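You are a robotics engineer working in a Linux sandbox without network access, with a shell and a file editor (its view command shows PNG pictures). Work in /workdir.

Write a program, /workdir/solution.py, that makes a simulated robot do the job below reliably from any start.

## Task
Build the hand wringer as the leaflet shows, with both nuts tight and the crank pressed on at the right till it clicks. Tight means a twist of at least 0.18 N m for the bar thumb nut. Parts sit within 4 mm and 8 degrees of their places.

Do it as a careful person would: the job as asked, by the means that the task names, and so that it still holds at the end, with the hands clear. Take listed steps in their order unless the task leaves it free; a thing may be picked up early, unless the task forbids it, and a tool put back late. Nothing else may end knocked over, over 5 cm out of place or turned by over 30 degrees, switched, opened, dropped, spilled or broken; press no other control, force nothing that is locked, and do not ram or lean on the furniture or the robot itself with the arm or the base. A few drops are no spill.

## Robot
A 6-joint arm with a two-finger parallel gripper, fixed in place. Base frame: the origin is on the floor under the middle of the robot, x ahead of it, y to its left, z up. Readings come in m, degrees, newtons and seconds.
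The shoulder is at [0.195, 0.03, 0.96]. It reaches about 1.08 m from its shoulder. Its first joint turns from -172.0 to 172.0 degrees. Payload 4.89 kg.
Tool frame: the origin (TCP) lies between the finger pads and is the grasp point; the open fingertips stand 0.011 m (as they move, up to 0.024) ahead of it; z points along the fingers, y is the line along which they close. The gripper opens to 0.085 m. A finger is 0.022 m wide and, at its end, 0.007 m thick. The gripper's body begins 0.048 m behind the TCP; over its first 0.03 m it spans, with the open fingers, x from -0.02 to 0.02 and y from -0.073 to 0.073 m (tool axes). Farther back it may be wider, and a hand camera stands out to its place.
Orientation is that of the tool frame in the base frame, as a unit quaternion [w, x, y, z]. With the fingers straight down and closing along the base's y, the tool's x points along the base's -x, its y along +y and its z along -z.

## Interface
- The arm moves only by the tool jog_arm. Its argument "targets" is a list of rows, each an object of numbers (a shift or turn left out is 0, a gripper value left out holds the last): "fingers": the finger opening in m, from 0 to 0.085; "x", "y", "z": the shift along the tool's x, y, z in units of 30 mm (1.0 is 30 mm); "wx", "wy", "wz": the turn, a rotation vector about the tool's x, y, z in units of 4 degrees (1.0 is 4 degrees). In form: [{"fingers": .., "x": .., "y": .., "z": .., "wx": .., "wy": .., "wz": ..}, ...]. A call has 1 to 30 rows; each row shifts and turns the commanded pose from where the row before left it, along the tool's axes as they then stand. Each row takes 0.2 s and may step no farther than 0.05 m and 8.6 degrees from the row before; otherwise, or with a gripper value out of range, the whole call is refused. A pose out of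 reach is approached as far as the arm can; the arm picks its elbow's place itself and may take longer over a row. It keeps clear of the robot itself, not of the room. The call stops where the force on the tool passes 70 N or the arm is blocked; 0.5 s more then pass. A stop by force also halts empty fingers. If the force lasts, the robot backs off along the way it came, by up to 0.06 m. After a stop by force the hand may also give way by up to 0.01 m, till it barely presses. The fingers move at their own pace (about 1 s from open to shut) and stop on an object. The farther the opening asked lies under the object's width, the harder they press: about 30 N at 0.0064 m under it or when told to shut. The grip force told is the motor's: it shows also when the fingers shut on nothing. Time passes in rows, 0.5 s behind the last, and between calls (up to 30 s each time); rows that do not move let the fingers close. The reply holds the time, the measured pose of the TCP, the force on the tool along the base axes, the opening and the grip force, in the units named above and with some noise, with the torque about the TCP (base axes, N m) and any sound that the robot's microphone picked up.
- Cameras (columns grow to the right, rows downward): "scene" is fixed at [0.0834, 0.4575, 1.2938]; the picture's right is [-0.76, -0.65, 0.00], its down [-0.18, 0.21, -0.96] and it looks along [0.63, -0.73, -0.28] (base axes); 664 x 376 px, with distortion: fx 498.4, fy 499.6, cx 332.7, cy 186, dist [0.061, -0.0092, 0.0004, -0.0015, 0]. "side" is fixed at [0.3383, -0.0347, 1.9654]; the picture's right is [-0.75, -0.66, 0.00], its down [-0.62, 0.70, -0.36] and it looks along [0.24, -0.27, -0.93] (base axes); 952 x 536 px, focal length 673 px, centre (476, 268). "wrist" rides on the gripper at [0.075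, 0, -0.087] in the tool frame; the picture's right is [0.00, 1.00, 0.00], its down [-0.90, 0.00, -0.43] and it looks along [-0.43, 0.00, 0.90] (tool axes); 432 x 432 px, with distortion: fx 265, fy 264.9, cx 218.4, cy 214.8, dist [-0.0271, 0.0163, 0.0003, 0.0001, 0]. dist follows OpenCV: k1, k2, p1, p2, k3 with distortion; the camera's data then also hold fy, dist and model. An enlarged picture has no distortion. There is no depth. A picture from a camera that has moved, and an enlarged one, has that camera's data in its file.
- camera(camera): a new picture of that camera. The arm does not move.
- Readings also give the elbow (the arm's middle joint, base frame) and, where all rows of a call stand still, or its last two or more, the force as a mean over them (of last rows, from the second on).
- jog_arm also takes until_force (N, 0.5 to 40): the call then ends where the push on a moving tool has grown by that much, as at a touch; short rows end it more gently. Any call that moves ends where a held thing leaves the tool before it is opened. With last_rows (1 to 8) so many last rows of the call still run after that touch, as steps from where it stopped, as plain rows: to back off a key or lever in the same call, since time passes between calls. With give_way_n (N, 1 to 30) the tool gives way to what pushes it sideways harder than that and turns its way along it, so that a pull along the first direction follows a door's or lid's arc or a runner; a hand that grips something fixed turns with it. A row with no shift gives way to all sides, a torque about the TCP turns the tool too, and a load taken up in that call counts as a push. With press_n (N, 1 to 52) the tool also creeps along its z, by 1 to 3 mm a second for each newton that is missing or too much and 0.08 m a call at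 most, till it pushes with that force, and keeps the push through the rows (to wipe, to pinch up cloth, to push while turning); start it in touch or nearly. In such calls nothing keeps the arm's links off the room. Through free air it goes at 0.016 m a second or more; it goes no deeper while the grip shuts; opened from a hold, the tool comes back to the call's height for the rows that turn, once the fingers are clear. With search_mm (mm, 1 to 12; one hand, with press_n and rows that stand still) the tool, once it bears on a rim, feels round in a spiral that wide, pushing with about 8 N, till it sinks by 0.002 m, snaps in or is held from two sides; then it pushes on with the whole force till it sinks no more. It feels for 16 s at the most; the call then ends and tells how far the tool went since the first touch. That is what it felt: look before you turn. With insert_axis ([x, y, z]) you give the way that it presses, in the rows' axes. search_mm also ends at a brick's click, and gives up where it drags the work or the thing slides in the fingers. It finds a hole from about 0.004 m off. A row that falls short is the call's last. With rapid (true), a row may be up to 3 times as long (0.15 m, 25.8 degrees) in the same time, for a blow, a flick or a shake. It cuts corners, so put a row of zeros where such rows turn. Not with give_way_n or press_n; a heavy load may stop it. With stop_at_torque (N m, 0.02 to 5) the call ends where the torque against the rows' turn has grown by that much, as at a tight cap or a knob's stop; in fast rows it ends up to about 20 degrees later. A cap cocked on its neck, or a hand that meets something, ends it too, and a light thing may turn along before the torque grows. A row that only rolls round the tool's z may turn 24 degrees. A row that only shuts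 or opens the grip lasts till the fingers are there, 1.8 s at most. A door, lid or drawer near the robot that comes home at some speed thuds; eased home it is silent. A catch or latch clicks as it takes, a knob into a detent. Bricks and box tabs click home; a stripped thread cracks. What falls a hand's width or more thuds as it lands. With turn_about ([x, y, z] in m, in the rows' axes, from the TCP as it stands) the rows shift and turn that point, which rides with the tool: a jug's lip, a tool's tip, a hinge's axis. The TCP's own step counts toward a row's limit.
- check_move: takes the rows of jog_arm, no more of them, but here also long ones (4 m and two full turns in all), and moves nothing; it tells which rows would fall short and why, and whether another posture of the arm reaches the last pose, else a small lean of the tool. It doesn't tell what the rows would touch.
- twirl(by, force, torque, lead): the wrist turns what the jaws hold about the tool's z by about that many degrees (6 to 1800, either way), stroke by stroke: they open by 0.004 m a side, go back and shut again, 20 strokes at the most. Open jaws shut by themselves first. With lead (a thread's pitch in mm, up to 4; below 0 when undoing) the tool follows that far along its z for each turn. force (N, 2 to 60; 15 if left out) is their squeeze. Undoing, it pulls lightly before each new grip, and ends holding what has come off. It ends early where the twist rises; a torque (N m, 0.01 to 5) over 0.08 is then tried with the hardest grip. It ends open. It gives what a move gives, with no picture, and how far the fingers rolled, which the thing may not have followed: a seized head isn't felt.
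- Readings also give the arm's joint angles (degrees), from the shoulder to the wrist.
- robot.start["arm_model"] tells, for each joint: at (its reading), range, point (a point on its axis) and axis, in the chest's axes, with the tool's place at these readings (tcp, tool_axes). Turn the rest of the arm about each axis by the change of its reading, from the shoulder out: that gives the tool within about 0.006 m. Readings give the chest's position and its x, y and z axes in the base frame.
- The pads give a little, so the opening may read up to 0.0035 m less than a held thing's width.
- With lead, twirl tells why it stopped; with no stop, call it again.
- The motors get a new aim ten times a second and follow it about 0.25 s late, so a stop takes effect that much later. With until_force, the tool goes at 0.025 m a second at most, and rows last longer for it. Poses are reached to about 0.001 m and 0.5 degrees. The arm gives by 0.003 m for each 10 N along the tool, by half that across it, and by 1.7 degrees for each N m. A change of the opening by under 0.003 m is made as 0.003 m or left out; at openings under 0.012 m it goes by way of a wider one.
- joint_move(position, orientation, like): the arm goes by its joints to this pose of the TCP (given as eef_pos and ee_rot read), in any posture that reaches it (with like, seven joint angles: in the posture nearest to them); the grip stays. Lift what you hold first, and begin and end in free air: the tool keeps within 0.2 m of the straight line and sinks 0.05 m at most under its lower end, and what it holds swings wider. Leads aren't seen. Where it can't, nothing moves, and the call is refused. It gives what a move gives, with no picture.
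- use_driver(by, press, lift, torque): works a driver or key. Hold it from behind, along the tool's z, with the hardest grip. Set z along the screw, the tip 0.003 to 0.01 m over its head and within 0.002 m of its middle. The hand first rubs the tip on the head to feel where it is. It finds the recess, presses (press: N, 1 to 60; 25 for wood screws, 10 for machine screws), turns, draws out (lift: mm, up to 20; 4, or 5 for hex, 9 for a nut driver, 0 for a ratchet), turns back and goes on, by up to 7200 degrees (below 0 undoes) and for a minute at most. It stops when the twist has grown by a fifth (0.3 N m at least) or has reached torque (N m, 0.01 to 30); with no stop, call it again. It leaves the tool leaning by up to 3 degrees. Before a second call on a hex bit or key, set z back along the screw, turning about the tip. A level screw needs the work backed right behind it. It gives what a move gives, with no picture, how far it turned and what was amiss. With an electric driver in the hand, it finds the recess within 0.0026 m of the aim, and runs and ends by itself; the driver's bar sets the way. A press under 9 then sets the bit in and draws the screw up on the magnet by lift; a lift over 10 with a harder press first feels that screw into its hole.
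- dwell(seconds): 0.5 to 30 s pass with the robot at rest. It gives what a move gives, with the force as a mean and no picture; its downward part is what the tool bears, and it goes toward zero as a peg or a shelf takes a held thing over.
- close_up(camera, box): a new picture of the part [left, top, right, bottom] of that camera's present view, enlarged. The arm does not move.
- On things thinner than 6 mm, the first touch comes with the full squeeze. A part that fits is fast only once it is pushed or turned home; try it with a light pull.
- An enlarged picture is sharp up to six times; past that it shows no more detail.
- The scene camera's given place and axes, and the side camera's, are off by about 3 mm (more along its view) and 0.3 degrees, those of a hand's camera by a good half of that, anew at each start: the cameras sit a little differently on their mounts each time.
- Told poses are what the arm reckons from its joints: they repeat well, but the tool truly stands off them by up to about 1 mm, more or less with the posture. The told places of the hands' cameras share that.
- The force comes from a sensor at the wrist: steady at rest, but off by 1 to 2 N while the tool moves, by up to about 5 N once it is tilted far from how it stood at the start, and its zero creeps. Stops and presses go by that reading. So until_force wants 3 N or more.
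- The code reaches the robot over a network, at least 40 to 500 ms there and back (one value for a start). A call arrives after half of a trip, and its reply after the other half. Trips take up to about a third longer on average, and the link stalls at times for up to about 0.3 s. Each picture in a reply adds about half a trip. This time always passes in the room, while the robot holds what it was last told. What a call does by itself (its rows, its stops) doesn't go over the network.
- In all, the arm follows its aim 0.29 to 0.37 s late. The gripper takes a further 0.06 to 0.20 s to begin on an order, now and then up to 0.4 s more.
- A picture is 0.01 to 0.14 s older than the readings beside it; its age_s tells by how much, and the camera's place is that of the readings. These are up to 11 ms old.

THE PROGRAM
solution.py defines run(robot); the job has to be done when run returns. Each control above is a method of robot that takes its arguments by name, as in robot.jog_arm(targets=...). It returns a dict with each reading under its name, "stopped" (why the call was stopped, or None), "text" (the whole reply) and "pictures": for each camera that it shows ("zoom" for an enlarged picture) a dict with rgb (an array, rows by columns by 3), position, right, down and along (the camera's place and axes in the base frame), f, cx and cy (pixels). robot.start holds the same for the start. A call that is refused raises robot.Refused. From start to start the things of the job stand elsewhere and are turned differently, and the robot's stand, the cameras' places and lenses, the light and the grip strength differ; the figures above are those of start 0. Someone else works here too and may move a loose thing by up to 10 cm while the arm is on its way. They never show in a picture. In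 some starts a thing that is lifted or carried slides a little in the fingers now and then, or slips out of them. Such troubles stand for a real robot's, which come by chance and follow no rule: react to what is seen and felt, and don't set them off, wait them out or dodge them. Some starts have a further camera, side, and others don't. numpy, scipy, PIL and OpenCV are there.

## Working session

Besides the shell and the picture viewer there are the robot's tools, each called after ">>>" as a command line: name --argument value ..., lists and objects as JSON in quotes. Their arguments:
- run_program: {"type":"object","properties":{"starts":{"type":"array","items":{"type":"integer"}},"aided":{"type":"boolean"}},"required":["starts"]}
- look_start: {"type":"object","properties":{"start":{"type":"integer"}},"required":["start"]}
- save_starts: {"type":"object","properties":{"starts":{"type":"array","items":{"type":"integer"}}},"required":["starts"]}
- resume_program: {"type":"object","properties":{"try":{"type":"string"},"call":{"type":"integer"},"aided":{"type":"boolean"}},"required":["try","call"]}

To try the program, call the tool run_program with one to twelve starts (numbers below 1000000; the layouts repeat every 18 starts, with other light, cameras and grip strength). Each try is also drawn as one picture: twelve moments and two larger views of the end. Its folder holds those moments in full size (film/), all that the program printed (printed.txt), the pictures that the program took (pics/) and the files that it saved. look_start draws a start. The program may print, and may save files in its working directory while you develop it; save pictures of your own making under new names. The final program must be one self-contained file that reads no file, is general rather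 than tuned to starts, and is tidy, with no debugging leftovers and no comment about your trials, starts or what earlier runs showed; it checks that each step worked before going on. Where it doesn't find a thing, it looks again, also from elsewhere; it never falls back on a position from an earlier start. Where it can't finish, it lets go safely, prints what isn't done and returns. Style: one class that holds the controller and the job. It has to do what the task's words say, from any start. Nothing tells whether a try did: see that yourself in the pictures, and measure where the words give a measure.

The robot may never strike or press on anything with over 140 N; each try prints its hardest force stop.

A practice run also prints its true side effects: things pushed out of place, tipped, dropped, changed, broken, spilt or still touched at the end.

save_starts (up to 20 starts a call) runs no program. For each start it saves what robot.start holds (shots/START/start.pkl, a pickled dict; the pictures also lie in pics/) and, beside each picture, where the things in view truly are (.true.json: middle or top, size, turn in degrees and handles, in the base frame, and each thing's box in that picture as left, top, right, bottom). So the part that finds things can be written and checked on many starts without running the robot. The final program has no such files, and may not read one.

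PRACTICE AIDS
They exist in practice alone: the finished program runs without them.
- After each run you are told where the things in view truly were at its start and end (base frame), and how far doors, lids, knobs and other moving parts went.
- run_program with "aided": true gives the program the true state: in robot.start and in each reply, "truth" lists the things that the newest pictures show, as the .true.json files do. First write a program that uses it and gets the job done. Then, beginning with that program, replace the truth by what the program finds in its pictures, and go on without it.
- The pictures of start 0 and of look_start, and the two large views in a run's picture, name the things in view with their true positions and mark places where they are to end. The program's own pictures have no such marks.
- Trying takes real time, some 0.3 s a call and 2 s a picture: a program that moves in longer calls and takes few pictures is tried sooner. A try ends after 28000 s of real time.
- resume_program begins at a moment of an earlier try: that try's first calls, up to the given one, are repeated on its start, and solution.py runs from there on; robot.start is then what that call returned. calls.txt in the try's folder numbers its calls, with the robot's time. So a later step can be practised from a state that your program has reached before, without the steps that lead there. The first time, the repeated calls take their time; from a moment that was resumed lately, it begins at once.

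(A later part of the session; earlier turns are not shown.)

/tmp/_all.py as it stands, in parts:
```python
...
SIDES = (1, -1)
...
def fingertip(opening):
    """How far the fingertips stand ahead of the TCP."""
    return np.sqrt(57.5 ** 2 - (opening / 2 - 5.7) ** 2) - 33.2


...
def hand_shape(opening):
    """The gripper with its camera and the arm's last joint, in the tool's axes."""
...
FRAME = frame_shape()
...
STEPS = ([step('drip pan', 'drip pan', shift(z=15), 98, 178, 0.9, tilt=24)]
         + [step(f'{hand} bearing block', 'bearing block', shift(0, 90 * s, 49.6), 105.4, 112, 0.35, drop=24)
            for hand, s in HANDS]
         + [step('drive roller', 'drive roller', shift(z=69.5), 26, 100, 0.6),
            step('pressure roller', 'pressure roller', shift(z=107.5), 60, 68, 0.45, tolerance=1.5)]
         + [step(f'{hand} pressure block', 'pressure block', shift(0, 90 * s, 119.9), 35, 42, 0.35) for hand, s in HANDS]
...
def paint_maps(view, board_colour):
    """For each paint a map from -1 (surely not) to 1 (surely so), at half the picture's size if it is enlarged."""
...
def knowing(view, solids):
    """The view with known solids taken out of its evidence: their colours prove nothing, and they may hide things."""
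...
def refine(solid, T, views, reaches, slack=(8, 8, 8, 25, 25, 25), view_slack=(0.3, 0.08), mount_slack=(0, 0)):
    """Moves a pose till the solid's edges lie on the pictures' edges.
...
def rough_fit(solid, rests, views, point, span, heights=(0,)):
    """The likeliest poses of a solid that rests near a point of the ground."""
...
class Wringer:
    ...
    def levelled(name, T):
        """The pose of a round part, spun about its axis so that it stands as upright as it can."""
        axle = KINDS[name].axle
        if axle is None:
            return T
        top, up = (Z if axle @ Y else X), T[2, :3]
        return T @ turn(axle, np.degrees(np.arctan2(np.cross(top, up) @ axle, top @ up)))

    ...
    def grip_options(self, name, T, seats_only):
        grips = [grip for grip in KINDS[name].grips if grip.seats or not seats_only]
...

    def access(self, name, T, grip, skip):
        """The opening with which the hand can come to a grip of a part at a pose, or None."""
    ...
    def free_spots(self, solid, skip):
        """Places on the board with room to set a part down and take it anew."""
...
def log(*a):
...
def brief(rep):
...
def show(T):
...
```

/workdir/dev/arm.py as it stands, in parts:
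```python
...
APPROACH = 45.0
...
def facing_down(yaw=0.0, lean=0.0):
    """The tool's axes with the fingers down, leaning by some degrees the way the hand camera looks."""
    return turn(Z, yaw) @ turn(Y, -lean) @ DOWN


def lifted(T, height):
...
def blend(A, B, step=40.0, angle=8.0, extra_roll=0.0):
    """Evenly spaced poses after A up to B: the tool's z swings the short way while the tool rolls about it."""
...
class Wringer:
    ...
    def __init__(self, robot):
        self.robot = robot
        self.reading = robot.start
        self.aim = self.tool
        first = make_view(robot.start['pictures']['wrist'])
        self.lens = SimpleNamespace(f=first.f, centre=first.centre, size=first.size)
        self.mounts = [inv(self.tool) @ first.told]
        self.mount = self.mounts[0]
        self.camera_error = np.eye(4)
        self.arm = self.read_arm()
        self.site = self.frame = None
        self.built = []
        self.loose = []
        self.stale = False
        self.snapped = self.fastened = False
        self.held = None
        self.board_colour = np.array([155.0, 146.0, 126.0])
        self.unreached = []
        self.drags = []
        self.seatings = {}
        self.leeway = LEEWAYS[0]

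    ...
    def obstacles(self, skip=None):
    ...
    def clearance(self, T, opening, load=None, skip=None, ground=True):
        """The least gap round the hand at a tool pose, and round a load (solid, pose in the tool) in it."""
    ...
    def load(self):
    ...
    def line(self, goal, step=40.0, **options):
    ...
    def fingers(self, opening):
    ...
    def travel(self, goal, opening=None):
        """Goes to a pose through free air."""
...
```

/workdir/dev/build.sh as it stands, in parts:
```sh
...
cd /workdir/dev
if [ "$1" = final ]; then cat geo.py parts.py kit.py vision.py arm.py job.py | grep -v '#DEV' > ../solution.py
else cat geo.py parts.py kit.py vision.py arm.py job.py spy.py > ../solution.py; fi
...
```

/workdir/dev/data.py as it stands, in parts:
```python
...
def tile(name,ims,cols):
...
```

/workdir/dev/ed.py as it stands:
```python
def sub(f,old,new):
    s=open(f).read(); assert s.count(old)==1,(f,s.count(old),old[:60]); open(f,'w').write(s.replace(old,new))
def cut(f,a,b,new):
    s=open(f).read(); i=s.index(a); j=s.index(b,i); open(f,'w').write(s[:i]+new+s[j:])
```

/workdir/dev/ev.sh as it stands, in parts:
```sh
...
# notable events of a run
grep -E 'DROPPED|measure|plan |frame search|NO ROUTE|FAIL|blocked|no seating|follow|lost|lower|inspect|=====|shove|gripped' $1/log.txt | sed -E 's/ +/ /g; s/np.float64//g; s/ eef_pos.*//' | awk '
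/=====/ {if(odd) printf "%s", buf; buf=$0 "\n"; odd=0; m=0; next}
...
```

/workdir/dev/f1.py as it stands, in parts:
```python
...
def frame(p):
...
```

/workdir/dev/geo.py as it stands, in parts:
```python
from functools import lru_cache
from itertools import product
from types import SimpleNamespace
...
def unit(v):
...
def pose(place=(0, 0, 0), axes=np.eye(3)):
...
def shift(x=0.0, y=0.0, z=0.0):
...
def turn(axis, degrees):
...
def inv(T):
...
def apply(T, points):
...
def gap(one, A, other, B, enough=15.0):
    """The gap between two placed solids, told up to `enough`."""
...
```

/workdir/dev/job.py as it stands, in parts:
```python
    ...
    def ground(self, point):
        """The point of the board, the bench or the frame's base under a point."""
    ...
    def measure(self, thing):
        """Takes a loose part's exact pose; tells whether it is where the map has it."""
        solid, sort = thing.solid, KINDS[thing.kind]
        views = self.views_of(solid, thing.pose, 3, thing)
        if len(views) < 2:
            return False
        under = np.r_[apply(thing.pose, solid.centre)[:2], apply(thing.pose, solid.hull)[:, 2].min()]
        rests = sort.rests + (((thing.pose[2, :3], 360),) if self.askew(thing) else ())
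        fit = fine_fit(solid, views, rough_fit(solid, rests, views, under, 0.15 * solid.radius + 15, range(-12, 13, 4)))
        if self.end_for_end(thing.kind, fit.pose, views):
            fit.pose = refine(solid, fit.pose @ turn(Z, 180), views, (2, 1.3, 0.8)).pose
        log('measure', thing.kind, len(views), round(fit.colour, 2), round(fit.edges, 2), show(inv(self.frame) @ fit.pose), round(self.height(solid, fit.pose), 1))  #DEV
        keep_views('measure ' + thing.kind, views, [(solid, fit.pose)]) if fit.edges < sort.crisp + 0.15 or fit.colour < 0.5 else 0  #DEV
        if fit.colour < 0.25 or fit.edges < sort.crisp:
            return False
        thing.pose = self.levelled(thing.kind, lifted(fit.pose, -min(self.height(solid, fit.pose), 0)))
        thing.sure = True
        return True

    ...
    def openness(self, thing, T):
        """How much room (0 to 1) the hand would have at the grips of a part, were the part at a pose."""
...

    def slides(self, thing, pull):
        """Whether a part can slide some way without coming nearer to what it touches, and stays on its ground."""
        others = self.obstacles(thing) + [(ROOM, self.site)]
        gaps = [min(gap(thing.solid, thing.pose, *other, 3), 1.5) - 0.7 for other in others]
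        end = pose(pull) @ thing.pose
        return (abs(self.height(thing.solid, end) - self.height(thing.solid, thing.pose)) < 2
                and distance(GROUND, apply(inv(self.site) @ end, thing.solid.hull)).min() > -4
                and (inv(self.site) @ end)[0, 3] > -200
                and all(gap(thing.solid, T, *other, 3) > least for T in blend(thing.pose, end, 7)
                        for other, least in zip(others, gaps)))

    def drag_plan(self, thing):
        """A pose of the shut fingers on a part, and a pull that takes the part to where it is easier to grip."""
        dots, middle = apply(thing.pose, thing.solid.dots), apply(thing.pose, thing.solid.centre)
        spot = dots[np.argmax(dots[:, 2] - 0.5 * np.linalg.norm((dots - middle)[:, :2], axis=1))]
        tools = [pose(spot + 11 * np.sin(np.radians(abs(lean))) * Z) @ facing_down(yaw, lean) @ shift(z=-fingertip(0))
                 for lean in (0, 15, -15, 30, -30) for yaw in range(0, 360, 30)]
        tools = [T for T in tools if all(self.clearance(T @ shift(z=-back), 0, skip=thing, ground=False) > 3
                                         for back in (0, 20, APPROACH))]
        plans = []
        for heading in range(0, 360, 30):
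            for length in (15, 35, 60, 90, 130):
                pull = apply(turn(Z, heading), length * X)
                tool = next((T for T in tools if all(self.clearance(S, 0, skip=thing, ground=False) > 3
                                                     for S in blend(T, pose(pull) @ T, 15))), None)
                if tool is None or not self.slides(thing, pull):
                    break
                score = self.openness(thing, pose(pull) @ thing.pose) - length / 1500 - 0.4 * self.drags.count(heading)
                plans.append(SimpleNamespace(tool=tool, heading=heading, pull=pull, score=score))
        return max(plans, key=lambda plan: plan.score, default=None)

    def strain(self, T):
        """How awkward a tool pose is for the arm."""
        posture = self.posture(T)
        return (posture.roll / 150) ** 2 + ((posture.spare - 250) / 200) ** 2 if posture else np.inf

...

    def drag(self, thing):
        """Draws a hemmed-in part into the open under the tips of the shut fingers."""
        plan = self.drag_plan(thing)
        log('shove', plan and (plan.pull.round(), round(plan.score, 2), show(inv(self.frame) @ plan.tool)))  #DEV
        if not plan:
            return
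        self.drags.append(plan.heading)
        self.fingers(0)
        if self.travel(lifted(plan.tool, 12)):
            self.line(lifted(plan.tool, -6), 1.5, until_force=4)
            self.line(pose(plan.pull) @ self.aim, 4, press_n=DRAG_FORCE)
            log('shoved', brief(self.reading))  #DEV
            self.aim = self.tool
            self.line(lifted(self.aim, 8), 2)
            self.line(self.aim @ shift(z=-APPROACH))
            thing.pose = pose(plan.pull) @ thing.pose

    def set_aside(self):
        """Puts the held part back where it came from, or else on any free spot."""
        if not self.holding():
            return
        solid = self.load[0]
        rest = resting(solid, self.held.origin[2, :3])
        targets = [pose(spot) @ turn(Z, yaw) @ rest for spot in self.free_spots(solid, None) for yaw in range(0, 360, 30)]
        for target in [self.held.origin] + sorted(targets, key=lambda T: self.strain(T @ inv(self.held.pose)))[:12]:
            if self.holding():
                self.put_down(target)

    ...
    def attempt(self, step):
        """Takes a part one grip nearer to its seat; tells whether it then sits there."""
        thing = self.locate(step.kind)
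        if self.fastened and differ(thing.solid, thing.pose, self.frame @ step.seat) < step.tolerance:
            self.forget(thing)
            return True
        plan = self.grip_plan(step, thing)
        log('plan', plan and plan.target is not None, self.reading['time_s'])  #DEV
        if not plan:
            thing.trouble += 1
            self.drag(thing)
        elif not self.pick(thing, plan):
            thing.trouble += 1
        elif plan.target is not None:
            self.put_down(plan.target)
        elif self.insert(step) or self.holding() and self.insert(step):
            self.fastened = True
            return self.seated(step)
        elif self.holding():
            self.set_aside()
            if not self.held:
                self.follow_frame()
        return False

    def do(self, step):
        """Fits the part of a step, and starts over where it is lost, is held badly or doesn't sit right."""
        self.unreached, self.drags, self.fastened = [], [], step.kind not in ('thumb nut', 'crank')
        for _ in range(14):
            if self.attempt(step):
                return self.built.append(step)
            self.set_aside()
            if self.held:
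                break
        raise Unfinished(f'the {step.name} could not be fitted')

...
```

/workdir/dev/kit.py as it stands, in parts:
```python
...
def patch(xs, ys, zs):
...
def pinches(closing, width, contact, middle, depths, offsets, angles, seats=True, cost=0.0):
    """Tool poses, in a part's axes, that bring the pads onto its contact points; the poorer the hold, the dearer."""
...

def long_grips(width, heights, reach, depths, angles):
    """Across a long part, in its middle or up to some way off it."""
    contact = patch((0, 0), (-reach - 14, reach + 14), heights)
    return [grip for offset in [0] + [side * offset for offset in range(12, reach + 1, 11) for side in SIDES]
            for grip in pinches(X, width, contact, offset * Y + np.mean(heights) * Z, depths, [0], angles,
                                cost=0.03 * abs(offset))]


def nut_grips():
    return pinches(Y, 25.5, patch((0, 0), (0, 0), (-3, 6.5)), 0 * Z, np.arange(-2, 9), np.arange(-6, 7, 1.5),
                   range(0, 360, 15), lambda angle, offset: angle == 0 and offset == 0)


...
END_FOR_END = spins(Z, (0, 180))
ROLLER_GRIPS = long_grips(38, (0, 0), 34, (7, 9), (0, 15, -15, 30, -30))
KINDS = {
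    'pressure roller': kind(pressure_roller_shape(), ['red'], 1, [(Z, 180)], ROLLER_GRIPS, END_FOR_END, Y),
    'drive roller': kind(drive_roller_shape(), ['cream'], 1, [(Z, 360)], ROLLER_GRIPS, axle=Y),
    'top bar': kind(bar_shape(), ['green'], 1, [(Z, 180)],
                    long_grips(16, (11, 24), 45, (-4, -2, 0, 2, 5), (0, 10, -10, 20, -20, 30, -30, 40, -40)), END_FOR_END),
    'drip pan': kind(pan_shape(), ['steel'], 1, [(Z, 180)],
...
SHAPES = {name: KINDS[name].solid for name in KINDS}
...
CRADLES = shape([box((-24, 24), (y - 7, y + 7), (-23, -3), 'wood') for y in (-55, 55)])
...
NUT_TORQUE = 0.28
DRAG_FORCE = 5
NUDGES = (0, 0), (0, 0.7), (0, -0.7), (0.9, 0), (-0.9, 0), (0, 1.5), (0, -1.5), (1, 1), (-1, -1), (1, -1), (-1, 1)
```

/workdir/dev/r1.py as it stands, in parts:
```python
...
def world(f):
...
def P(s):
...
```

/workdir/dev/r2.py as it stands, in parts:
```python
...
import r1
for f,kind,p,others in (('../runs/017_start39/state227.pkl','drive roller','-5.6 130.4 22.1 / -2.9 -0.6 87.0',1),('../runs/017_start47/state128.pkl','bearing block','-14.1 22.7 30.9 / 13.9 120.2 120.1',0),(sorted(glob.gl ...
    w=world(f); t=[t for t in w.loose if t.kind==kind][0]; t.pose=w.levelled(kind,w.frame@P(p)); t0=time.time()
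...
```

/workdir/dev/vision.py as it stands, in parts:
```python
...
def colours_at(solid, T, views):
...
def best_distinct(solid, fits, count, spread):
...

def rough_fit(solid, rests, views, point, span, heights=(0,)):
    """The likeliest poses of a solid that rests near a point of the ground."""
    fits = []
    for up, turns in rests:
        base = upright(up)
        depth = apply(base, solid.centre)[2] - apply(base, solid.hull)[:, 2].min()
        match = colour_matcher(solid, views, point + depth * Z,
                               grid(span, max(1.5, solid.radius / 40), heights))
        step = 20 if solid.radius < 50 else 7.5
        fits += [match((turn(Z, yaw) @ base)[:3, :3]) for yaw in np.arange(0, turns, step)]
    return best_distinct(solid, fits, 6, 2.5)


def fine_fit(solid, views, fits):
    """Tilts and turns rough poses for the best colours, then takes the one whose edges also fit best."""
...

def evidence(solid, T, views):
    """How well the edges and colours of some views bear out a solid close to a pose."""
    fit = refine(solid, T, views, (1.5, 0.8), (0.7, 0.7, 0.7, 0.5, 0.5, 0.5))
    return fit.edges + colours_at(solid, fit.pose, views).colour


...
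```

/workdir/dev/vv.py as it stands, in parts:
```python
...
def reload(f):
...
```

```bash
cd /workdir; grep -E 'measure|shove' runs/018_start39/log.txt | sed -E 's/ +/ /g; s/np.float64//g; s/opening.*finger_force: [0-9.]+//' | cut -c1-260 | head -24; ls runs/018_start39/pics | tail -3; ls runs/018_start39/film
```

```text
[254] measure drive roller 3 -0.43 0.15 (-67.2 273.9 15.1 / -1.3 -4.6 -51.6) -4.9
[272] measure drive roller 3 0.51 0.77 (-5.7 130.5 22.3 / -4.0 0.7 86.9) 0.4
[272] shove (array([-130., 0., 0.]), (0.85), '(5.4 136.1 67.8 / 119.4 119.1 -15.5)')
[277] shoved eef_pos: [0.4756, -0.1173, 0.942] | ft_force: [-0.3, -0.3, -0.2] | moment: [0.01, -0.06, 0.0] | 
[285] measure drive roller 3 -0.13 0.18 (-69.3 128.8 35.0 / 0.9 -2.1 95.7) 14.9
[303] measure drive roller 3 0.52 0.77 (-10.1 130.1 19.5 / 4.2 -4.5 90.3) 0.3
[303] shove (array([-130., 0., 0.]), (0.44), '(1.6 136.3 64.6 / 119.4 119.1 -15.5)')
[308] shoved eef_pos: [0.4721, -0.1155, 0.9412] | ft_force: [-0.3, -0.9, -0.4] | moment: [0.07, -0.05, -0.02] | 
[316] measure drive roller 3 -0.15 0.16 (-72.5 129.1 33.8 / 10.5 -7.7 95.0) 13.2
[334] measure drive roller 3 0.5 0.78 (-10.6 132.3 19.5 / -11.7 11.1 91.4) 0.3
[334] shove (array([-15., 0., 0.]), (-0.73), '(4.3 138.0 64.6 / 148.5 85.5 -19.3)')
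[338] shoved eef_pos: [0.5908, -0.1109, 0.9544] | ft_force: [3.4, 0.2, 3.2] | moment: [0.12, -0.1, -0.01] | 
[346] measure drive roller 3 0.52 0.77 (-10.5 132.3 19.2 / 19.6 -19.1 90.4) 0.1
[346] shove (array([-15., 0., 0.]), (-1.11), '(4.4 138.0 64.2 / 148.5 85.5 -19.3)')
[350] shoved eef_pos: [0.5903, -0.1113, 0.9544] | ft_force: [3.7, 0.7, 3.8] | moment: [0.08, -0.16, -0.01] | 
[358] measure drive roller 3 0.5 0.77 (-10.6 132.2 19.5 / -5.1 4.5 91.9) 0.2
[358] shove (array([-15., 0., 0.]), (-1.52), '(4.2 138.0 64.7 / 148.5 85.5 -19.3)')
[362] shoved eef_pos: [0.5889, -0.1117, 0.9546] | ft_force: [2.2, 0.1, 1.8] | moment: [0.1, -0.11, -0.01] | 
[370] measure drive roller 3 0.49 0.76 (-10.6 132.3 19.2 / 8.2 -8.2 91.7) -0.0
[370] shove (array([-15., 0., 0.]), (-1.93), '(4.3 138.0 64.3 / 148.5 85.5 -19.3)')
[374] shoved eef_pos: [0.5898, -0.1116, 0.9545] | ft_force: [3.1, 0.8, 3.6] | moment: [0.09, -0.21, 0.01] | 
[382] measure drive roller 3 0.51 0.76 (-10.8 132.4 19.2 / -7.8 7.2 91.8) -0.1
[382] shove (array([-15., 0., 0.]), (-2.32), '(4.0 138.2 64.4 / 148.5 85.5 -19.3)')
[386] shoved eef_pos: [0.5887, -0.1115, 0.9545] | ft_force: [1.8, -0.3, 1.7] | moment: [0.08, -0.09, 0.02] | 
517_zoom.png
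519_zoom.json
519_zoom.png
00_0s.png
01_45s.png
02_67s.png
03_106s.png
04_171s.png
05_245s.png
06_305s.png
07_427s.png
08_609s.png
09_802s.png
10_905s.png
11_1022s.png
```

```bash
cd /workdir/dev; export OMP_NUM_THREADS=1; python - <<'E'
from ed import *
cut('kit.py','def long_grips','def nut_grips','''def long_grips(width, heights, reach, depths, angles, end=0):
    """Across a long part, in its middle or up to some way off it; towards its ends only to move it elsewhere."""
    end = max(end, reach)
    contact = patch((0, 0), (-end - 11, end + 11), heights)
    return [grip for offset in [0] + [side * offset for offset in range(12, end + 1, 11) for side in SIDES]
            for grip in pinches(X, width, contact, offset * Y + np.mean(heights) * Z, depths, [0], angles,
                                abs(offset) <= reach, 0.03 * abs(offset))]


''')
sub('kit.py',"(7, 9), (0, 15, -15, 30, -30))","(7, 9), (0, 15, -15, 30, -30), 67)")
E
ls ../runs/017_start47/state43*; ./build.sh resume 017_start47 448 430
```

```text
../runs/017_start47/state430.pkl
ok 1.3 {'pressure roller': 260, 'drive roller': 260, 'top bar': 756, 'drip pan': 616, 'crank': 5536, 'pressure block': 3772, 'bearing block': 3764, 'thumb nut': 3960}
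```

>>> resume_program --try "runs/017_start47" --call 448 --aided true

```text
start 47: the program ran to its end; ended at 1252 s after 173 calls; force stops 0; side effects: none; picture: runs/019_start47/film.png
truly, at the start (base frame, m): drip pan middle [0.495, -0.25, 0.901], turned -87.0 degrees; bearing block middle [0.451, -0.14, 0.905], turned 85.0 degrees; pressure block middle [0.63, -0.09, 0.909], turned -95.0 degrees; bearing block middle [0.559, -0.074, 0.905], turned 46.0 degrees; pressure block middle [0.7, -0.09, 0.909], turned -5.0 degrees; drive roller middle [0.59, 0.07, 0.915], turned -90.0 degrees; pressure roller middle [0.59, -0.01, 0.915], turned -90.0 degrees; top bar middle [0.544, -0.695, 0.903], turned -142.0 degrees; bar thumb nut middle [0.599, -0.54, 0.899], turned 135.0 degrees; bar thumb nut middle [0.659, -0.511, 0.899], turned 87.0 degrees; wringer crank middle [0.476, -0.482, 0.903], turned 47.0 degrees; wringer frame middle [0.65, -0.25, 0.98], turned -90.0 degrees; hand wringer work board middle [0.59, -0.28, 0.896], turned -90.0 degrees
truly, at the end (base frame, m): drip pan middle [0.651, -0.249, 0.916], turned 90.0 degrees; bearing block middle [0.651, -0.16, 0.955], turned 90.0 degrees; pressure block middle [0.65, -0.16, 1.028], turned -90.0 degrees; bearing block middle [0.651, -0.34, 0.955], turned -90.0 degrees; pressure block middle [0.728, -0.18, 0.909], turned -174.0 degrees; drive roller middle [0.651, -0.262, 0.962], turned -180.0 degrees; pressure roller middle [0.649, -0.25, 0.999], turned -180.0 degrees; top bar middle [0.544, -0.696, 0.903], turned -142.0 degrees; bar thumb nut middle [0.599, -0.54, 0.899], turned 135.0 degrees; bar thumb nut middle [0.659, -0.511, 0.899], turned 87.0 degrees;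 wringer crank middle [0.476, -0.483, 0.903], turned 47.0 degrees; wringer frame middle [0.65, -0.25, 0.98], turned -90.0 degrees; hand wringer work board middle [0.59, -0.28, 0.896], turned -90.0 degrees
truly, parts that move: token counter switch turns from 0 (shut) to 40 (open) degrees: -0 at the start, -0 to -0 on the way, -0 at the end; counter zero key slides from 0 (shut) to 3 (open) mm: -0 at the start, -0 to -0 on the way, -0 at the end; spray bottle trigger turns from 0 (shut) to 20 (open) degrees: -0 at the start, -0 to -0 on the way, -0 at the end
Stopped: no pressure block was found. Not done: right pressure block, top bar, left thumb nut, right thumb nut, crank
built 6
```

```bash
cd /workdir; grep -E 'measure|shove|search|ROUTE|survey pressure' runs/019_start47/log.txt | sed -E 's/ +/ /g; s/np.float64//g; s/opening.*finger_force: [0-9.]+//' | cut -c1-230 | head -24; ls runs/019_start47/*.pkl | sed 's/.*\///' | tr '\n' ' '
```

```text
[456] measure pressure block 3 -0.45 0.1 (76.9 133.5 50.6 / -60.3 -168.8 1.4) 16.6
[480] frame search pressure block 6 [(0.24, '(75.5 41.5 21.7 / 0.2 -127.3 -127.3)'), (0.35, '(82.9 41.8 17.5 / -61.8 -73.8 -61.8)'), (0.08, '(63.5 41.5 51.7 / 0.2 -127.3 -127.3)')]
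[486] measure pressure block 3 0.49 0.83 (82.9 41.4 18.0 / -62.4 -74.0 -62.3) 0.4
[486] shove (array([ 8., -13., 0.]), (0.26), '(87.6 59.0 59.4 / -127.4 127.1 -0.1)')
[490] shoved eef_pos: [0.7443, -0.2034, 0.9529] | ft_force: [-1.1, 5.1, 9.5] | moment: [0.03, 0.06, -0.05] | 
[498] measure pressure block 3 0.48 0.81 (82.5 41.5 17.9 / -63.0 -73.7 -62.7) 0.3
[498] shove (array([ 8., 13., 0.]), (0.25), '(87.4 59.1 59.2 / -155.9 89.9 -0.1)')
[503] shoved eef_pos: [0.7459, -0.1784, 0.9535] | ft_force: [1.5, -1.0, 8.2] | moment: [-0.11, -0.06, -0.01] | 
[511] measure pressure block 3 0.51 0.83 (82.1 40.2 17.9 / -63.3 -73.4 -63.2) 0.4
[511] shove (array([13., -8., 0.]), (0.24), '(87.2 57.7 59.3 / -127.4 127.1 -0.1)')
[515] shoved eef_pos: [0.7503, -0.198, 0.9511] | ft_force: [0.6, 3.0, 4.9] | moment: [0.03, 0.06, -0.04] | 
[523] measure pressure block 3 0.52 0.81 (81.7 40.1 18.1 / -63.8 -73.2 -63.6) 0.5
[523] shove (array([ 0., 60., 0.]), (0.23), '(90.1 52.2 61.5 / -148.5 85.6 19.4)')
[528] shoved eef_pos: [0.7389, -0.1341, 0.9375] | ft_force: [0.1, -0.1, -1.4] | moment: [0.05, 0.02, -0.01] | 
[536] measure pressure block 3 -0.06 0.23 (47.4 75.2 0.1 / -80.0 -57.3 -89.2) -6.0
[548] survey pressure block 0.21 (93.3 55.6 2.1 / 115.5 137.9 0.1)
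[560] frame search pressure block 6 [(0.37, '(77.0 64.5 38.0 / 115.5 137.9 0.1)'), (0.23, '(62.0 64.5 68.0 / 177.2 31.4 0.1)'), (0.4, '(78.5 64.5 34.0 / 115.5 137.9 0.1)')]
[566] measure pressure block 3 0.55 0.33 (81.2 57.5 28.4 / -17.7 -152.7 -64.0) -0.2
[590] frame search pressure block 6 [(0.2, '(65.0 67.5 68.0 / 137.7 115.8 0.1)')]
[596] measure pressure block 3 0.43 0.25 (22.4 42.7 44.2 / 65.2 69.9 55.6) 29.3
state450.pkl v456_1_measure_pressure_block.pkl v456_2_measure_pressure_block.pkl v456_3_measure_pressure_block.pkl v480_4_search_pressure_block.pkl v480_5_search_pressure_block.pkl v480_6_search_pressure_block.pkl v480_7_search_pressure_block.pkl v480_8_search_pressure_block.pkl v480_9_search_pressure_block.pkl v486_10_measure_pressure_block.pkl v486_11_measure_pressure_block.pkl v486_12_measure_pressure_block.pkl v498_13_measure_pressure_block.pkl v498_14_measure_pressure_block.pkl v498_15_measure_pressure_block.pkl v536_16_measure_pressure_block.pkl v536_17_measure_pressure_block.pkl v536_18_measure_pressure_block.pkl v560_19_search_pressure_block.pkl v560_20_search_pressure_block.pkl v560_21_search_pressure_block.pkl v560_22_search_pressure_block.pkl v560_23_search_pressure_block.pkl v560_24_search_pressure_block.pkl v566_25_measure_pressure_block.pkl v566_26_measure_pressure_block.pkl v566_27_measure_pressure_block.pkl v590_28_search_pressure_block.pkl v590_29_search_pressure_block.pkl v590_30_search_pressure_block.pkl v590_31_search_pressure_block.pkl v590_32_search_pressure_block.pkl v590_33_search_pressure_block.pkl v596_34_measure_pressure_block.pkl v596_35_measure_pressure_block.pkl v596_36_measure_pressure_block.pkl 
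```

```bash
cd /workdir/dev; python vv.py 6 0.7 ../runs/019_start47/v486_*.pkl ../runs/019_start47/v566_*.pkl
```

```text
(no output)
```

View /workdir/my/a.png

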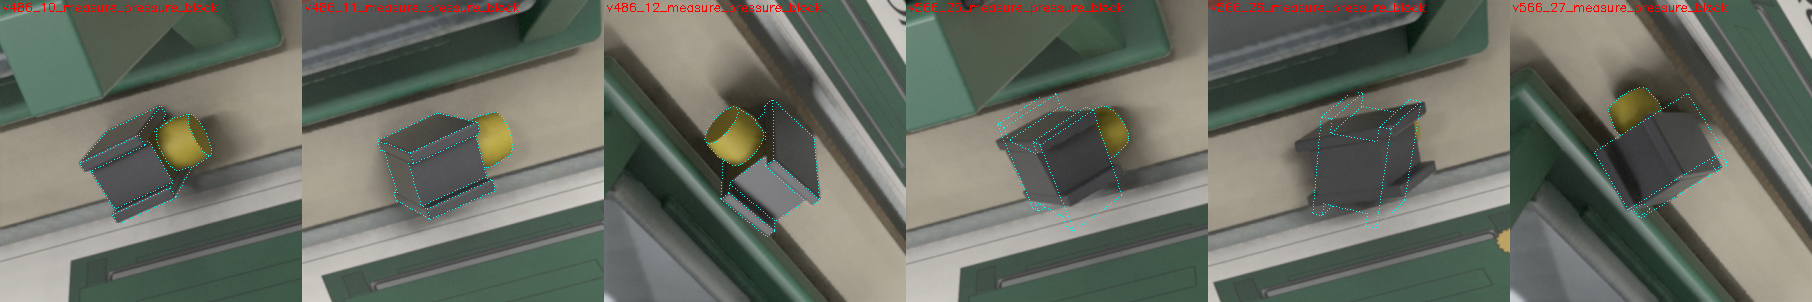

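```bash
cd /workdir/dev; export OMP_NUM_THREADS=1; python - <<'E'
from ed import *
cut('job.py','    def drag_plan(','    def strain(','''    def pushers(self, thing, heading):
        """Poses of the shut fingers, low beside a part, that can push it in a direction."""
        solid, way = thing.solid, apply(turn(Z, heading), X)
        foot = np.r_[apply(thing.pose, solid.centre)[:2], apply(thing.pose, solid.hull)[:, 2].min() + 5]
        for lean, yaw in product((0, 12, -12, 25, -25), heading + np.arange(0, 360, 45)):
            tool = lifted(pose(foot) @ facing_down(yaw, lean) @ shift(z=-fingertip(0)), 0.2 * abs(lean))
            while min(gap(hand_shape(0), tool @ shift(z=-back), solid, thing.pose, 3) for back in (0, 15)) < 2.5:
                tool = pose(-2.5 * way) @ tool
            if all(self.clearance(tool @ shift(z=-back), 0) > 1.5 for back in (0, 20, APPROACH)):
                yield tool

    def push_plan(self, thing):
        """A push that takes a part to where it is easier to grip."""
        plans = []
        for heading in range(0, 360, 30):
            pushes = [apply(turn(Z, heading), length * X) for length in (15, 35, 60, 90, 130)]
            pushes = list(takewhile(lambda push: self.slides(thing, push), pushes))
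            tools = list(self.pushers(thing, heading)) if pushes else []
            for push in pushes:
                tools = [tool for tool in tools if all(self.clearance(T, 0, skip=thing) > 1.5
                                                       for T in blend(tool, pose(push) @ tool, 20))]
                if tools:
                    score = (self.openness(thing, pose(push) @ thing.pose) - np.linalg.norm(push) / 2500
                             - 0.2 * self.pushed.count(heading))
                    plans.append(SimpleNamespace(tool=tools[0], heading=heading, push=push, score=score))
        return max(plans, key=lambda plan: plan.score, default=None)

''')
cut('job.py','    def drag(','    def set_aside(','''    def push(self, thing):
        """Pushes a hemmed-in part into the open with the shut fingers."""
        plan = self.push_plan(thing)
        log('shove', plan and (plan.push.round(), round(plan.score, 2), show(inv(self.frame) @ plan.tool)))  #DEV
        if not plan:
            return
        self.pushed.append(plan.heading)
        self.fingers(0)
        if not self.travel(plan.tool @ shift(z=-APPROACH)):
            return
        if self.line(plan.tool, until_force=6):
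            self.line(pose(plan.push + 3 * unit(plan.push)) @ plan.tool, 4, until_force=8)
            log('shoved', brief(self.reading))  #DEV
            thing.pose = pose((self.aim - plan.tool)[:3, 3]) @ thing.pose
            self.line(pose(-4 * unit(plan.push)) @ self.aim)
        self.line(self.aim @ shift(z=-APPROACH))

''')
sub('job.py','self.drag(thing)','self.push(thing)')
sub('job.py','self.unreached, self.drags,','self.unreached, self.pushed,')
sub('arm.py','self.drags = []','self.pushed = []')
sub('kit.py','DRAG_FORCE = 5\n','')
sub('geo.py','import product','import product, takewhile')
s=open('job.py').read(); i=s.index('    def slides('); j=s.index('    def pushers(')
open('job.py','w').write(s[:i]+s[i:j].replace('pull','push')+s[j:])
s=open('r2.py').read().replace('drag_plan','push_plan').replace('pl.pull','pl.push').replace("'80 58 0 / 0 0 99'","'82.9 41.4 18.0 / -62.4 -74.0 -62.3'"); open('r2.py','w').write(s)
E
python r2.py | tail -3; cat > m1.py <<'E'
from r1 import *
import vv
def prep(files):
    views=[]
    for f in files:
        v=vv.reload(f); d=pickle.load(open(f,'rb')); paint_maps(v,d['board']); v.hiders=[]
        S=dict(SHAPES,frame=FRAME,cradles=CRADLES)
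        views.append(knowing(knowing(v,[(hand_shape(round(v.opening)),v.tool)]),[(S[k],T) for k,T in d['others']]))
    return views,d['items'][0]
if __name__=='__main__':
    views,(k,T)=prep(sys.argv[1:]); solid=SHAPES[k]; F=[T for k_,T in pickle.load(open(sys.argv[1],'rb'))['others'] if k_=='frame'][0]
    under=np.r_[apply(T,solid.centre)[:2],apply(T,solid.hull)[:,2].min()]
    fits=rough_fit(solid,KINDS[k].rests,views,under,0.15*solid.radius+15,range(-12,13,4))
    for f in fits:
        r=refine(solid,f.pose,views,(4,3,2,1.3,.8)); print(round(f.score),round(f.colour,2),show(inv(F)@f.pose),round(r.edges,2),show(inv(F)@r.pose))
    ims=[np.uint8(127+127*np.dstack([cv2.resize(v.paints[p],(432,432))]*3)) for p in KINDS[k].paints for v in views]
    tile('/workdir/my/a.png',[cv2.resize(i,(250,250)) for i in ims],6)
E
python m1.py ../runs/019_start47/v566_*.pkl
```

```text
drive roller 2.6 0.11776986198781163 None
bearing block 3.4 0.1534658489078208 (array([ 0., 15.,  0.]), np.float64(0.1576395380100066), '(-11.0 0.7 48.3 / -166.3 68.7 -0.1)')
pressure block 5.5 0.11434154120276714 (array([ 0., 60.,  0.]), np.float64(0.2555803436995391), '(83.7 21.7 31.3 / 64.7 -155.9 6.9)')
1594 0.51 (78.9 65.2 33.7 / 115.5 137.9 0.1) 0.27 (79.2 67.1 31.9 / 115.6 132.3 -14.5)
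1586 0.43 (77.5 55.7 11.4 / 0.2 -127.3 -127.3) 0.25 (77.5 54.8 12.8 / -6.5 133.8 118.3)
1541 0.48 (81.9 66.7 25.7 / 177.2 31.4 0.1) 0.21 (81.5 66.9 24.9 / 167.7 29.6 -0.4)
1529 0.47 (80.4 66.7 33.7 / 180.0 0.1 0.1) 0.23 (79.9 65.8 34.4 / -175.9 -3.4 6.5)
1507 0.48 (81.9 57.5 13.2 / -61.8 -73.8 -61.8) 0.35 (80.9 56.9 20.4 / -77.7 -90.8 -52.8)
1507 0.42 (89.3 56.8 7.4 / 20.7 -116.4 -116.3) 0.23 (90.1 56.4 3.9 / 22.3 -114.4 -118.0)
```

View /workdir/my/a.png

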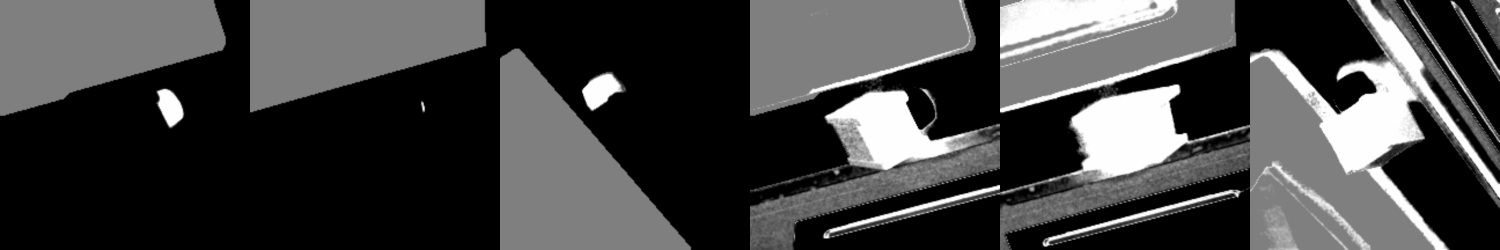

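```bash
cd /workdir/dev; export OMP_NUM_THREADS=1; python - <<'E'
from ed import *
sub('vision.py','def rough_fit(solid, rests, views, point, span, heights=(0,)):','def rough_fit(solid, rests, views, point, span, heights=(0,), count=6):')
sub('vision.py','return best_distinct(solid, fits, 6, 2.5)','return best_distinct(solid, fits, count, 2.5)')
sub('vision.py','''def evidence(''','''def edge_fit(solid, views, fits):
    """Of many rough poses, the one that comes to fit the edges best: for where shadows mislead the colours."""
    fit = max((refine(solid, fit.pose, views, (4, 3, 2, 1.3, 0.8)) for fit in fits), key=lambda f: f.edges)
    fit.colour = colours_at(solid, fit.pose, views).colour
    return fit


def evidence(''')
sub('job.py','''        fit = fine_fit(solid, views, rough_fit(solid, rests, views, under, 0.15 * solid.radius + 15, range(-12, 13, 4)))
''','''        span = 0.15 * solid.radius + 15
        fit = fine_fit(solid, views, rough_fit(solid, rests, views, under, span, range(-12, 13, 4)))
        if fit.colour > 0.25 and fit.edges < sort.crisp + 0.12:
            rough = rough_fit(solid, sort.rests, views, self.ground(under), span, count=20)
            fit = max(fit, edge_fit(solid, views, rough), key=lambda f: f.edges)
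''')
E
./build.sh resume 017_start47 448 430; python - <<'E' >> ../solution.py
print('del STEPS[7:]')
E
```

```text
ok 1.4 {'pressure roller': 260, 'drive roller': 260, 'top bar': 756, 'drip pan': 616, 'crank': 5536, 'pressure block': 3772, 'bearing block': 3764, 'thumb nut': 3960}
```

>>> resume_program --try "runs/017_start47" --call 448 --aided true

```text
start 47: the program ran to its end; ended at 1034 s after 101 calls; force stops 0; side effects: none; picture: runs/020_start47/film.png
truly, at the start (base frame, m): drip pan middle [0.495, -0.25, 0.901], turned -87.0 degrees; bearing block middle [0.451, -0.14, 0.905], turned 85.0 degrees; pressure block middle [0.63, -0.09, 0.909], turned -95.0 degrees; bearing block middle [0.559, -0.074, 0.905], turned 46.0 degrees; pressure block middle [0.7, -0.09, 0.909], turned -5.0 degrees; drive roller middle [0.59, 0.07, 0.915], turned -90.0 degrees; pressure roller middle [0.59, -0.01, 0.915], turned -90.0 degrees; top bar middle [0.544, -0.695, 0.903], turned -142.0 degrees; bar thumb nut middle [0.599, -0.54, 0.899], turned 135.0 degrees; bar thumb nut middle [0.659, -0.511, 0.899], turned 87.0 degrees; wringer crank middle [0.476, -0.482, 0.903], turned 47.0 degrees; wringer frame middle [0.65, -0.25, 0.98], turned -90.0 degrees; hand wringer work board middle [0.59, -0.28, 0.896], turned -90.0 degrees
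truly, at the end (base frame, m): drip pan middle [0.651, -0.249, 0.916], turned 90.0 degrees; bearing block middle [0.651, -0.16, 0.955], turned 90.0 degrees; pressure block middle [0.65, -0.16, 1.028], turned -90.0 degrees; bearing block middle [0.651, -0.34, 0.955], turned -90.0 degrees; pressure block middle [0.65, -0.34, 1.028], turned 89.0 degrees; drive roller middle [0.651, -0.262, 0.962], turned -180.0 degrees; pressure roller middle [0.649, -0.25, 0.999], turned -180.0 degrees; top bar middle [0.544, -0.696, 0.903], turned -142.0 degrees; bar thumb nut middle [0.599, -0.54, 0.899], turned 135.0 degrees; bar thumb nut middle [0.659, -0.511, 0.899], turned 87.0 degrees; wringer crank middle [0.476, -0.483, 0.903], turned 47.0 degrees; wringer frame middle [0.65, -0.25, 0.98], turned -90.0 degrees; hand wringer work board middle [0.59, -0.28, 0.896], turned -90.0 degrees
truly, parts that move: spray bottle trigger turns from 0 (shut) to 20 (open) degrees: -0 at the start, -0 to -0 on the way, -0 at the end; counter zero key slides from 0 (shut) to 3 (open) mm: -0 at the start, -0 to -0 on the way, -0 at the end
built 7
```

```bash
cd /workdir; grep -E 'measure|shove|ROUTE|survey pressure|plan|inspect' runs/020_start47/log.txt | sed -E 's/ +/ /g; s/np.float64//g; s/opening.*finger_force: [0-9.]+//' | cut -c1-200 | head -30; cd dev; ./build.sh resume 017_start39 246 227; echo 'del STEPS[5:]' >> ../solution.py
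```

```text
[456] measure pressure block 3 -0.45 0.12 (77.6 137.2 52.4 / -56.8 -168.3 16.0) 17.7
[486] measure pressure block 3 0.51 0.82 (82.8 41.4 18.0 / -62.4 -74.0 -62.3) 0.4
[486] plan None 892.4
[486] shove (array([ 0., 60., 0.]), (0.26), '(83.6 21.7 31.3 / 64.7 -155.9 6.9)')
[490] shoved eef_pos: [0.7332, -0.1663, 0.9254] | ft_force: [0.4, -0.1, -0.3] | moment: [0.04, 0.09, -0.04] | 
[498] measure pressure block 3 0.62 0.87 (77.9 93.0 18.0 / -70.1 -69.3 -70.0) 0.4
[498] plan True 939.1
[518] measure pressure block 3 0.45 0.87 (-148.9 -89.2 17.8 / 90.4 -52.8 90.7) 0.3
[518] plan False 983.0
[548] inspect right pressure block 3 0.78 484 (0.1 0.0 -0.1 / 0.1 -1.6 -0.2) 0.8
ok 1.7 {'pressure roller': 260, 'drive roller': 260, 'top bar': 756, 'drip pan': 616, 'crank': 5536, 'pressure block': 3772, 'bearing block': 3764, 'thumb nut': 3960}
```

>>> resume_program --try "runs/017_start39" --call 246 --aided true

```text
start 39: the program ran to its end; ended at 866 s after 105 calls; force stops 0; side effects: none; picture: runs/021_start39/film.png
truly, at the start (base frame, m): drip pan middle [0.452, -0.313, 0.901], turned 102.0 degrees; bearing block middle [0.41, -0.177, 0.905], turned -73.0 degrees; pressure block middle [0.58, -0.09, 0.909], turned -95.0 degrees; bearing block middle [0.488, -0.11, 0.905], turned -80.0 degrees; pressure block middle [0.65, -0.09, 0.909], turned -5.0 degrees; drive roller middle [0.54, 0.07, 0.915], turned -90.0 degrees; pressure roller middle [0.54, -0.01, 0.915], turned -90.0 degrees; top bar middle [0.493, -0.686, 0.904], turned -26.0 degrees; bar thumb nut middle [0.472, -0.542, 0.899], turned -88.0 degrees; bar thumb nut middle [0.63, -0.567, 0.899], turned 88.0 degrees; wringer crank middle [0.438, -0.459, 0.903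], turned 53.0 degrees; wringer frame middle [0.6, -0.25, 0.98], turned -90.0 degrees; hand wringer work board middle [0.54, -0.28, 0.896], turned -90.0 degrees
truly, at the end (base frame, m): drip pan middle [0.6, -0.249, 0.916], turned 90.0 degrees; bearing block middle [0.599, -0.159, 0.955], turned 90.0 degrees; pressure block middle [0.58, -0.088, 0.909], turned -93.0 degrees; bearing block middle [0.6, -0.34, 0.955], turned -90.0 degrees; pressure block middle [0.652, -0.086, 0.909], turned -2.0 degrees; drive roller middle [0.606, -0.12, 0.914], turned -92.0 degrees; pressure roller middle [0.54, -0.01, 0.915], turned -90.0 degrees; top bar middle [0.493, -0.686, 0.904], turned -25.0 degrees; bar thumb nut middle [0.472, -0.542, 0.899], turned -88.0 degrees; bar thumb nut middle [0.63, -0.567, 0.899], turned 88.0 degrees; wringer crank middle [0.438, -0.459, 0.903], turned 53.0 degrees; wringer frame middle [0.6, -0.25, 0.98], turned -90.0 degrees; hand wringer work board middle [0.54, -0.28, 0.896], turned -90.0 degrees
Stopped: the drive roller could not be fitted. Not done: drive roller, pressure roller
built 3
```

```bash
cd /workdir/dev; export OMP_NUM_THREADS=1; grep -E 'measure|shove|ROUTE|plan|inspect' ../runs/021_start39/log.txt | sed -E 's/ +/ /g' | cut -c1-150 | head -5; cat > r3.py <<'E'
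from r1 import *
w=world('../runs/017_start39/state227.pkl'); kind='drive roller'; st=STEPS[3]
t=[t for t in w.loose if t.kind==kind][0]; t.pose=w.levelled(kind,w.frame@P('-5.6 130.4 22.1 / -2.9 -0.6 87.0')); w.leeway=1
print(w.free_spots(t.solid,t))
hand=hand_shape(44)
n=0
for c,lie,g in w.grip_options(kind,t.pose,False):
    T=lie@g.pose
    if apply(inv(w.frame)@T,(0,0,20))[0]<-65 and n<8:
        n+=1; print(show(inv(w.frame)@T),w.access(kind,lie,g,t),[round(float(gap(hand,T,*o)),1) for o in w.obstacles(t)])
print([x.kind for x in w.loose])
E
python r3.py
```

```text
[254] measure drive roller 3 -0.42 0.15 (-65.1 274.1 20.4 / 1.3 -1.7 -52.6) -1.0
[272] measure drive roller 3 0.51 0.78 (-5.4 130.6 22.3 / 0.0 -3.7 87.1) 0.2
[272] plan None 476.0
[272] shove None
[278] measure drive roller 3 0.52 0.77 (-5.6 130.5 22.4 / -5.3 1.9 86.9) 0.4
[]
(-73.1 133.9 35.2 / 4.6 177.7 -0.0) 52 [4.3, 15.0, 15.0, 15.0, 15.0, 15.0, 15.0, 15.0, 15.0, 15.0, 15.0, 15.0, 15.0]
(-73.1 133.9 35.2 / 179.9 -4.6 3.6) 52 [4.3, 15.0, 15.0, 15.0, 15.0, 15.0, 15.0, 15.0, 15.0, 15.0, 15.0, 15.0, 15.0]
(-73.0 133.9 33.2 / 4.6 177.7 -0.0) 52 [4.2, 15.0, 15.0, 15.0, 15.0, 15.0, 15.0, 15.0, 15.0, 15.0, 15.0, 15.0, 15.0]
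(-73.0 133.9 33.2 / 179.9 -4.6 3.6) 52 [4.2, 15.0, 15.0, 15.0, 15.0, 15.0, 15.0, 15.0, 15.0, 15.0, 15.0, 15.0, 15.0]
(-69.4 133.7 32.8 / -4.3 -167.2 -0.5) None [-1.1, 15.0, 15.0, 15.0, 15.0, 15.0, 15.0, 15.0, 15.0, 15.0, 15.0, 15.0, 15.0]
(-69.4 133.7 32.8 / -178.5 4.6 19.9) None [-1.1, 15.0, 11.2, 15.0, 15.0, 15.0, 15.0, 15.0, 15.0, 15.0, 15.0, 15.0, 15.0]
(-72.9 137.1 34.8 / 4.9 177.0 -18.6) 52 [4.5, 15.0, 15.0, 15.0, 15.0, 15.0, 15.0, 15.0, 15.0, 15.0, 15.0, 15.0, 15.0]
(-72.9 137.1 34.8 / 167.9 -4.7 2.9) 52 [4.5, 15.0, 15.0, 15.0, 15.0, 15.0, 15.0, 15.0, 15.0, 15.0, 15.0, 15.0, 15.0]
[None, None, 'pressure roller', 'drive roller', 'top bar', 'crank', 'pressure block', 'pressure block', 'thumb nut', 'thumb nut']
```

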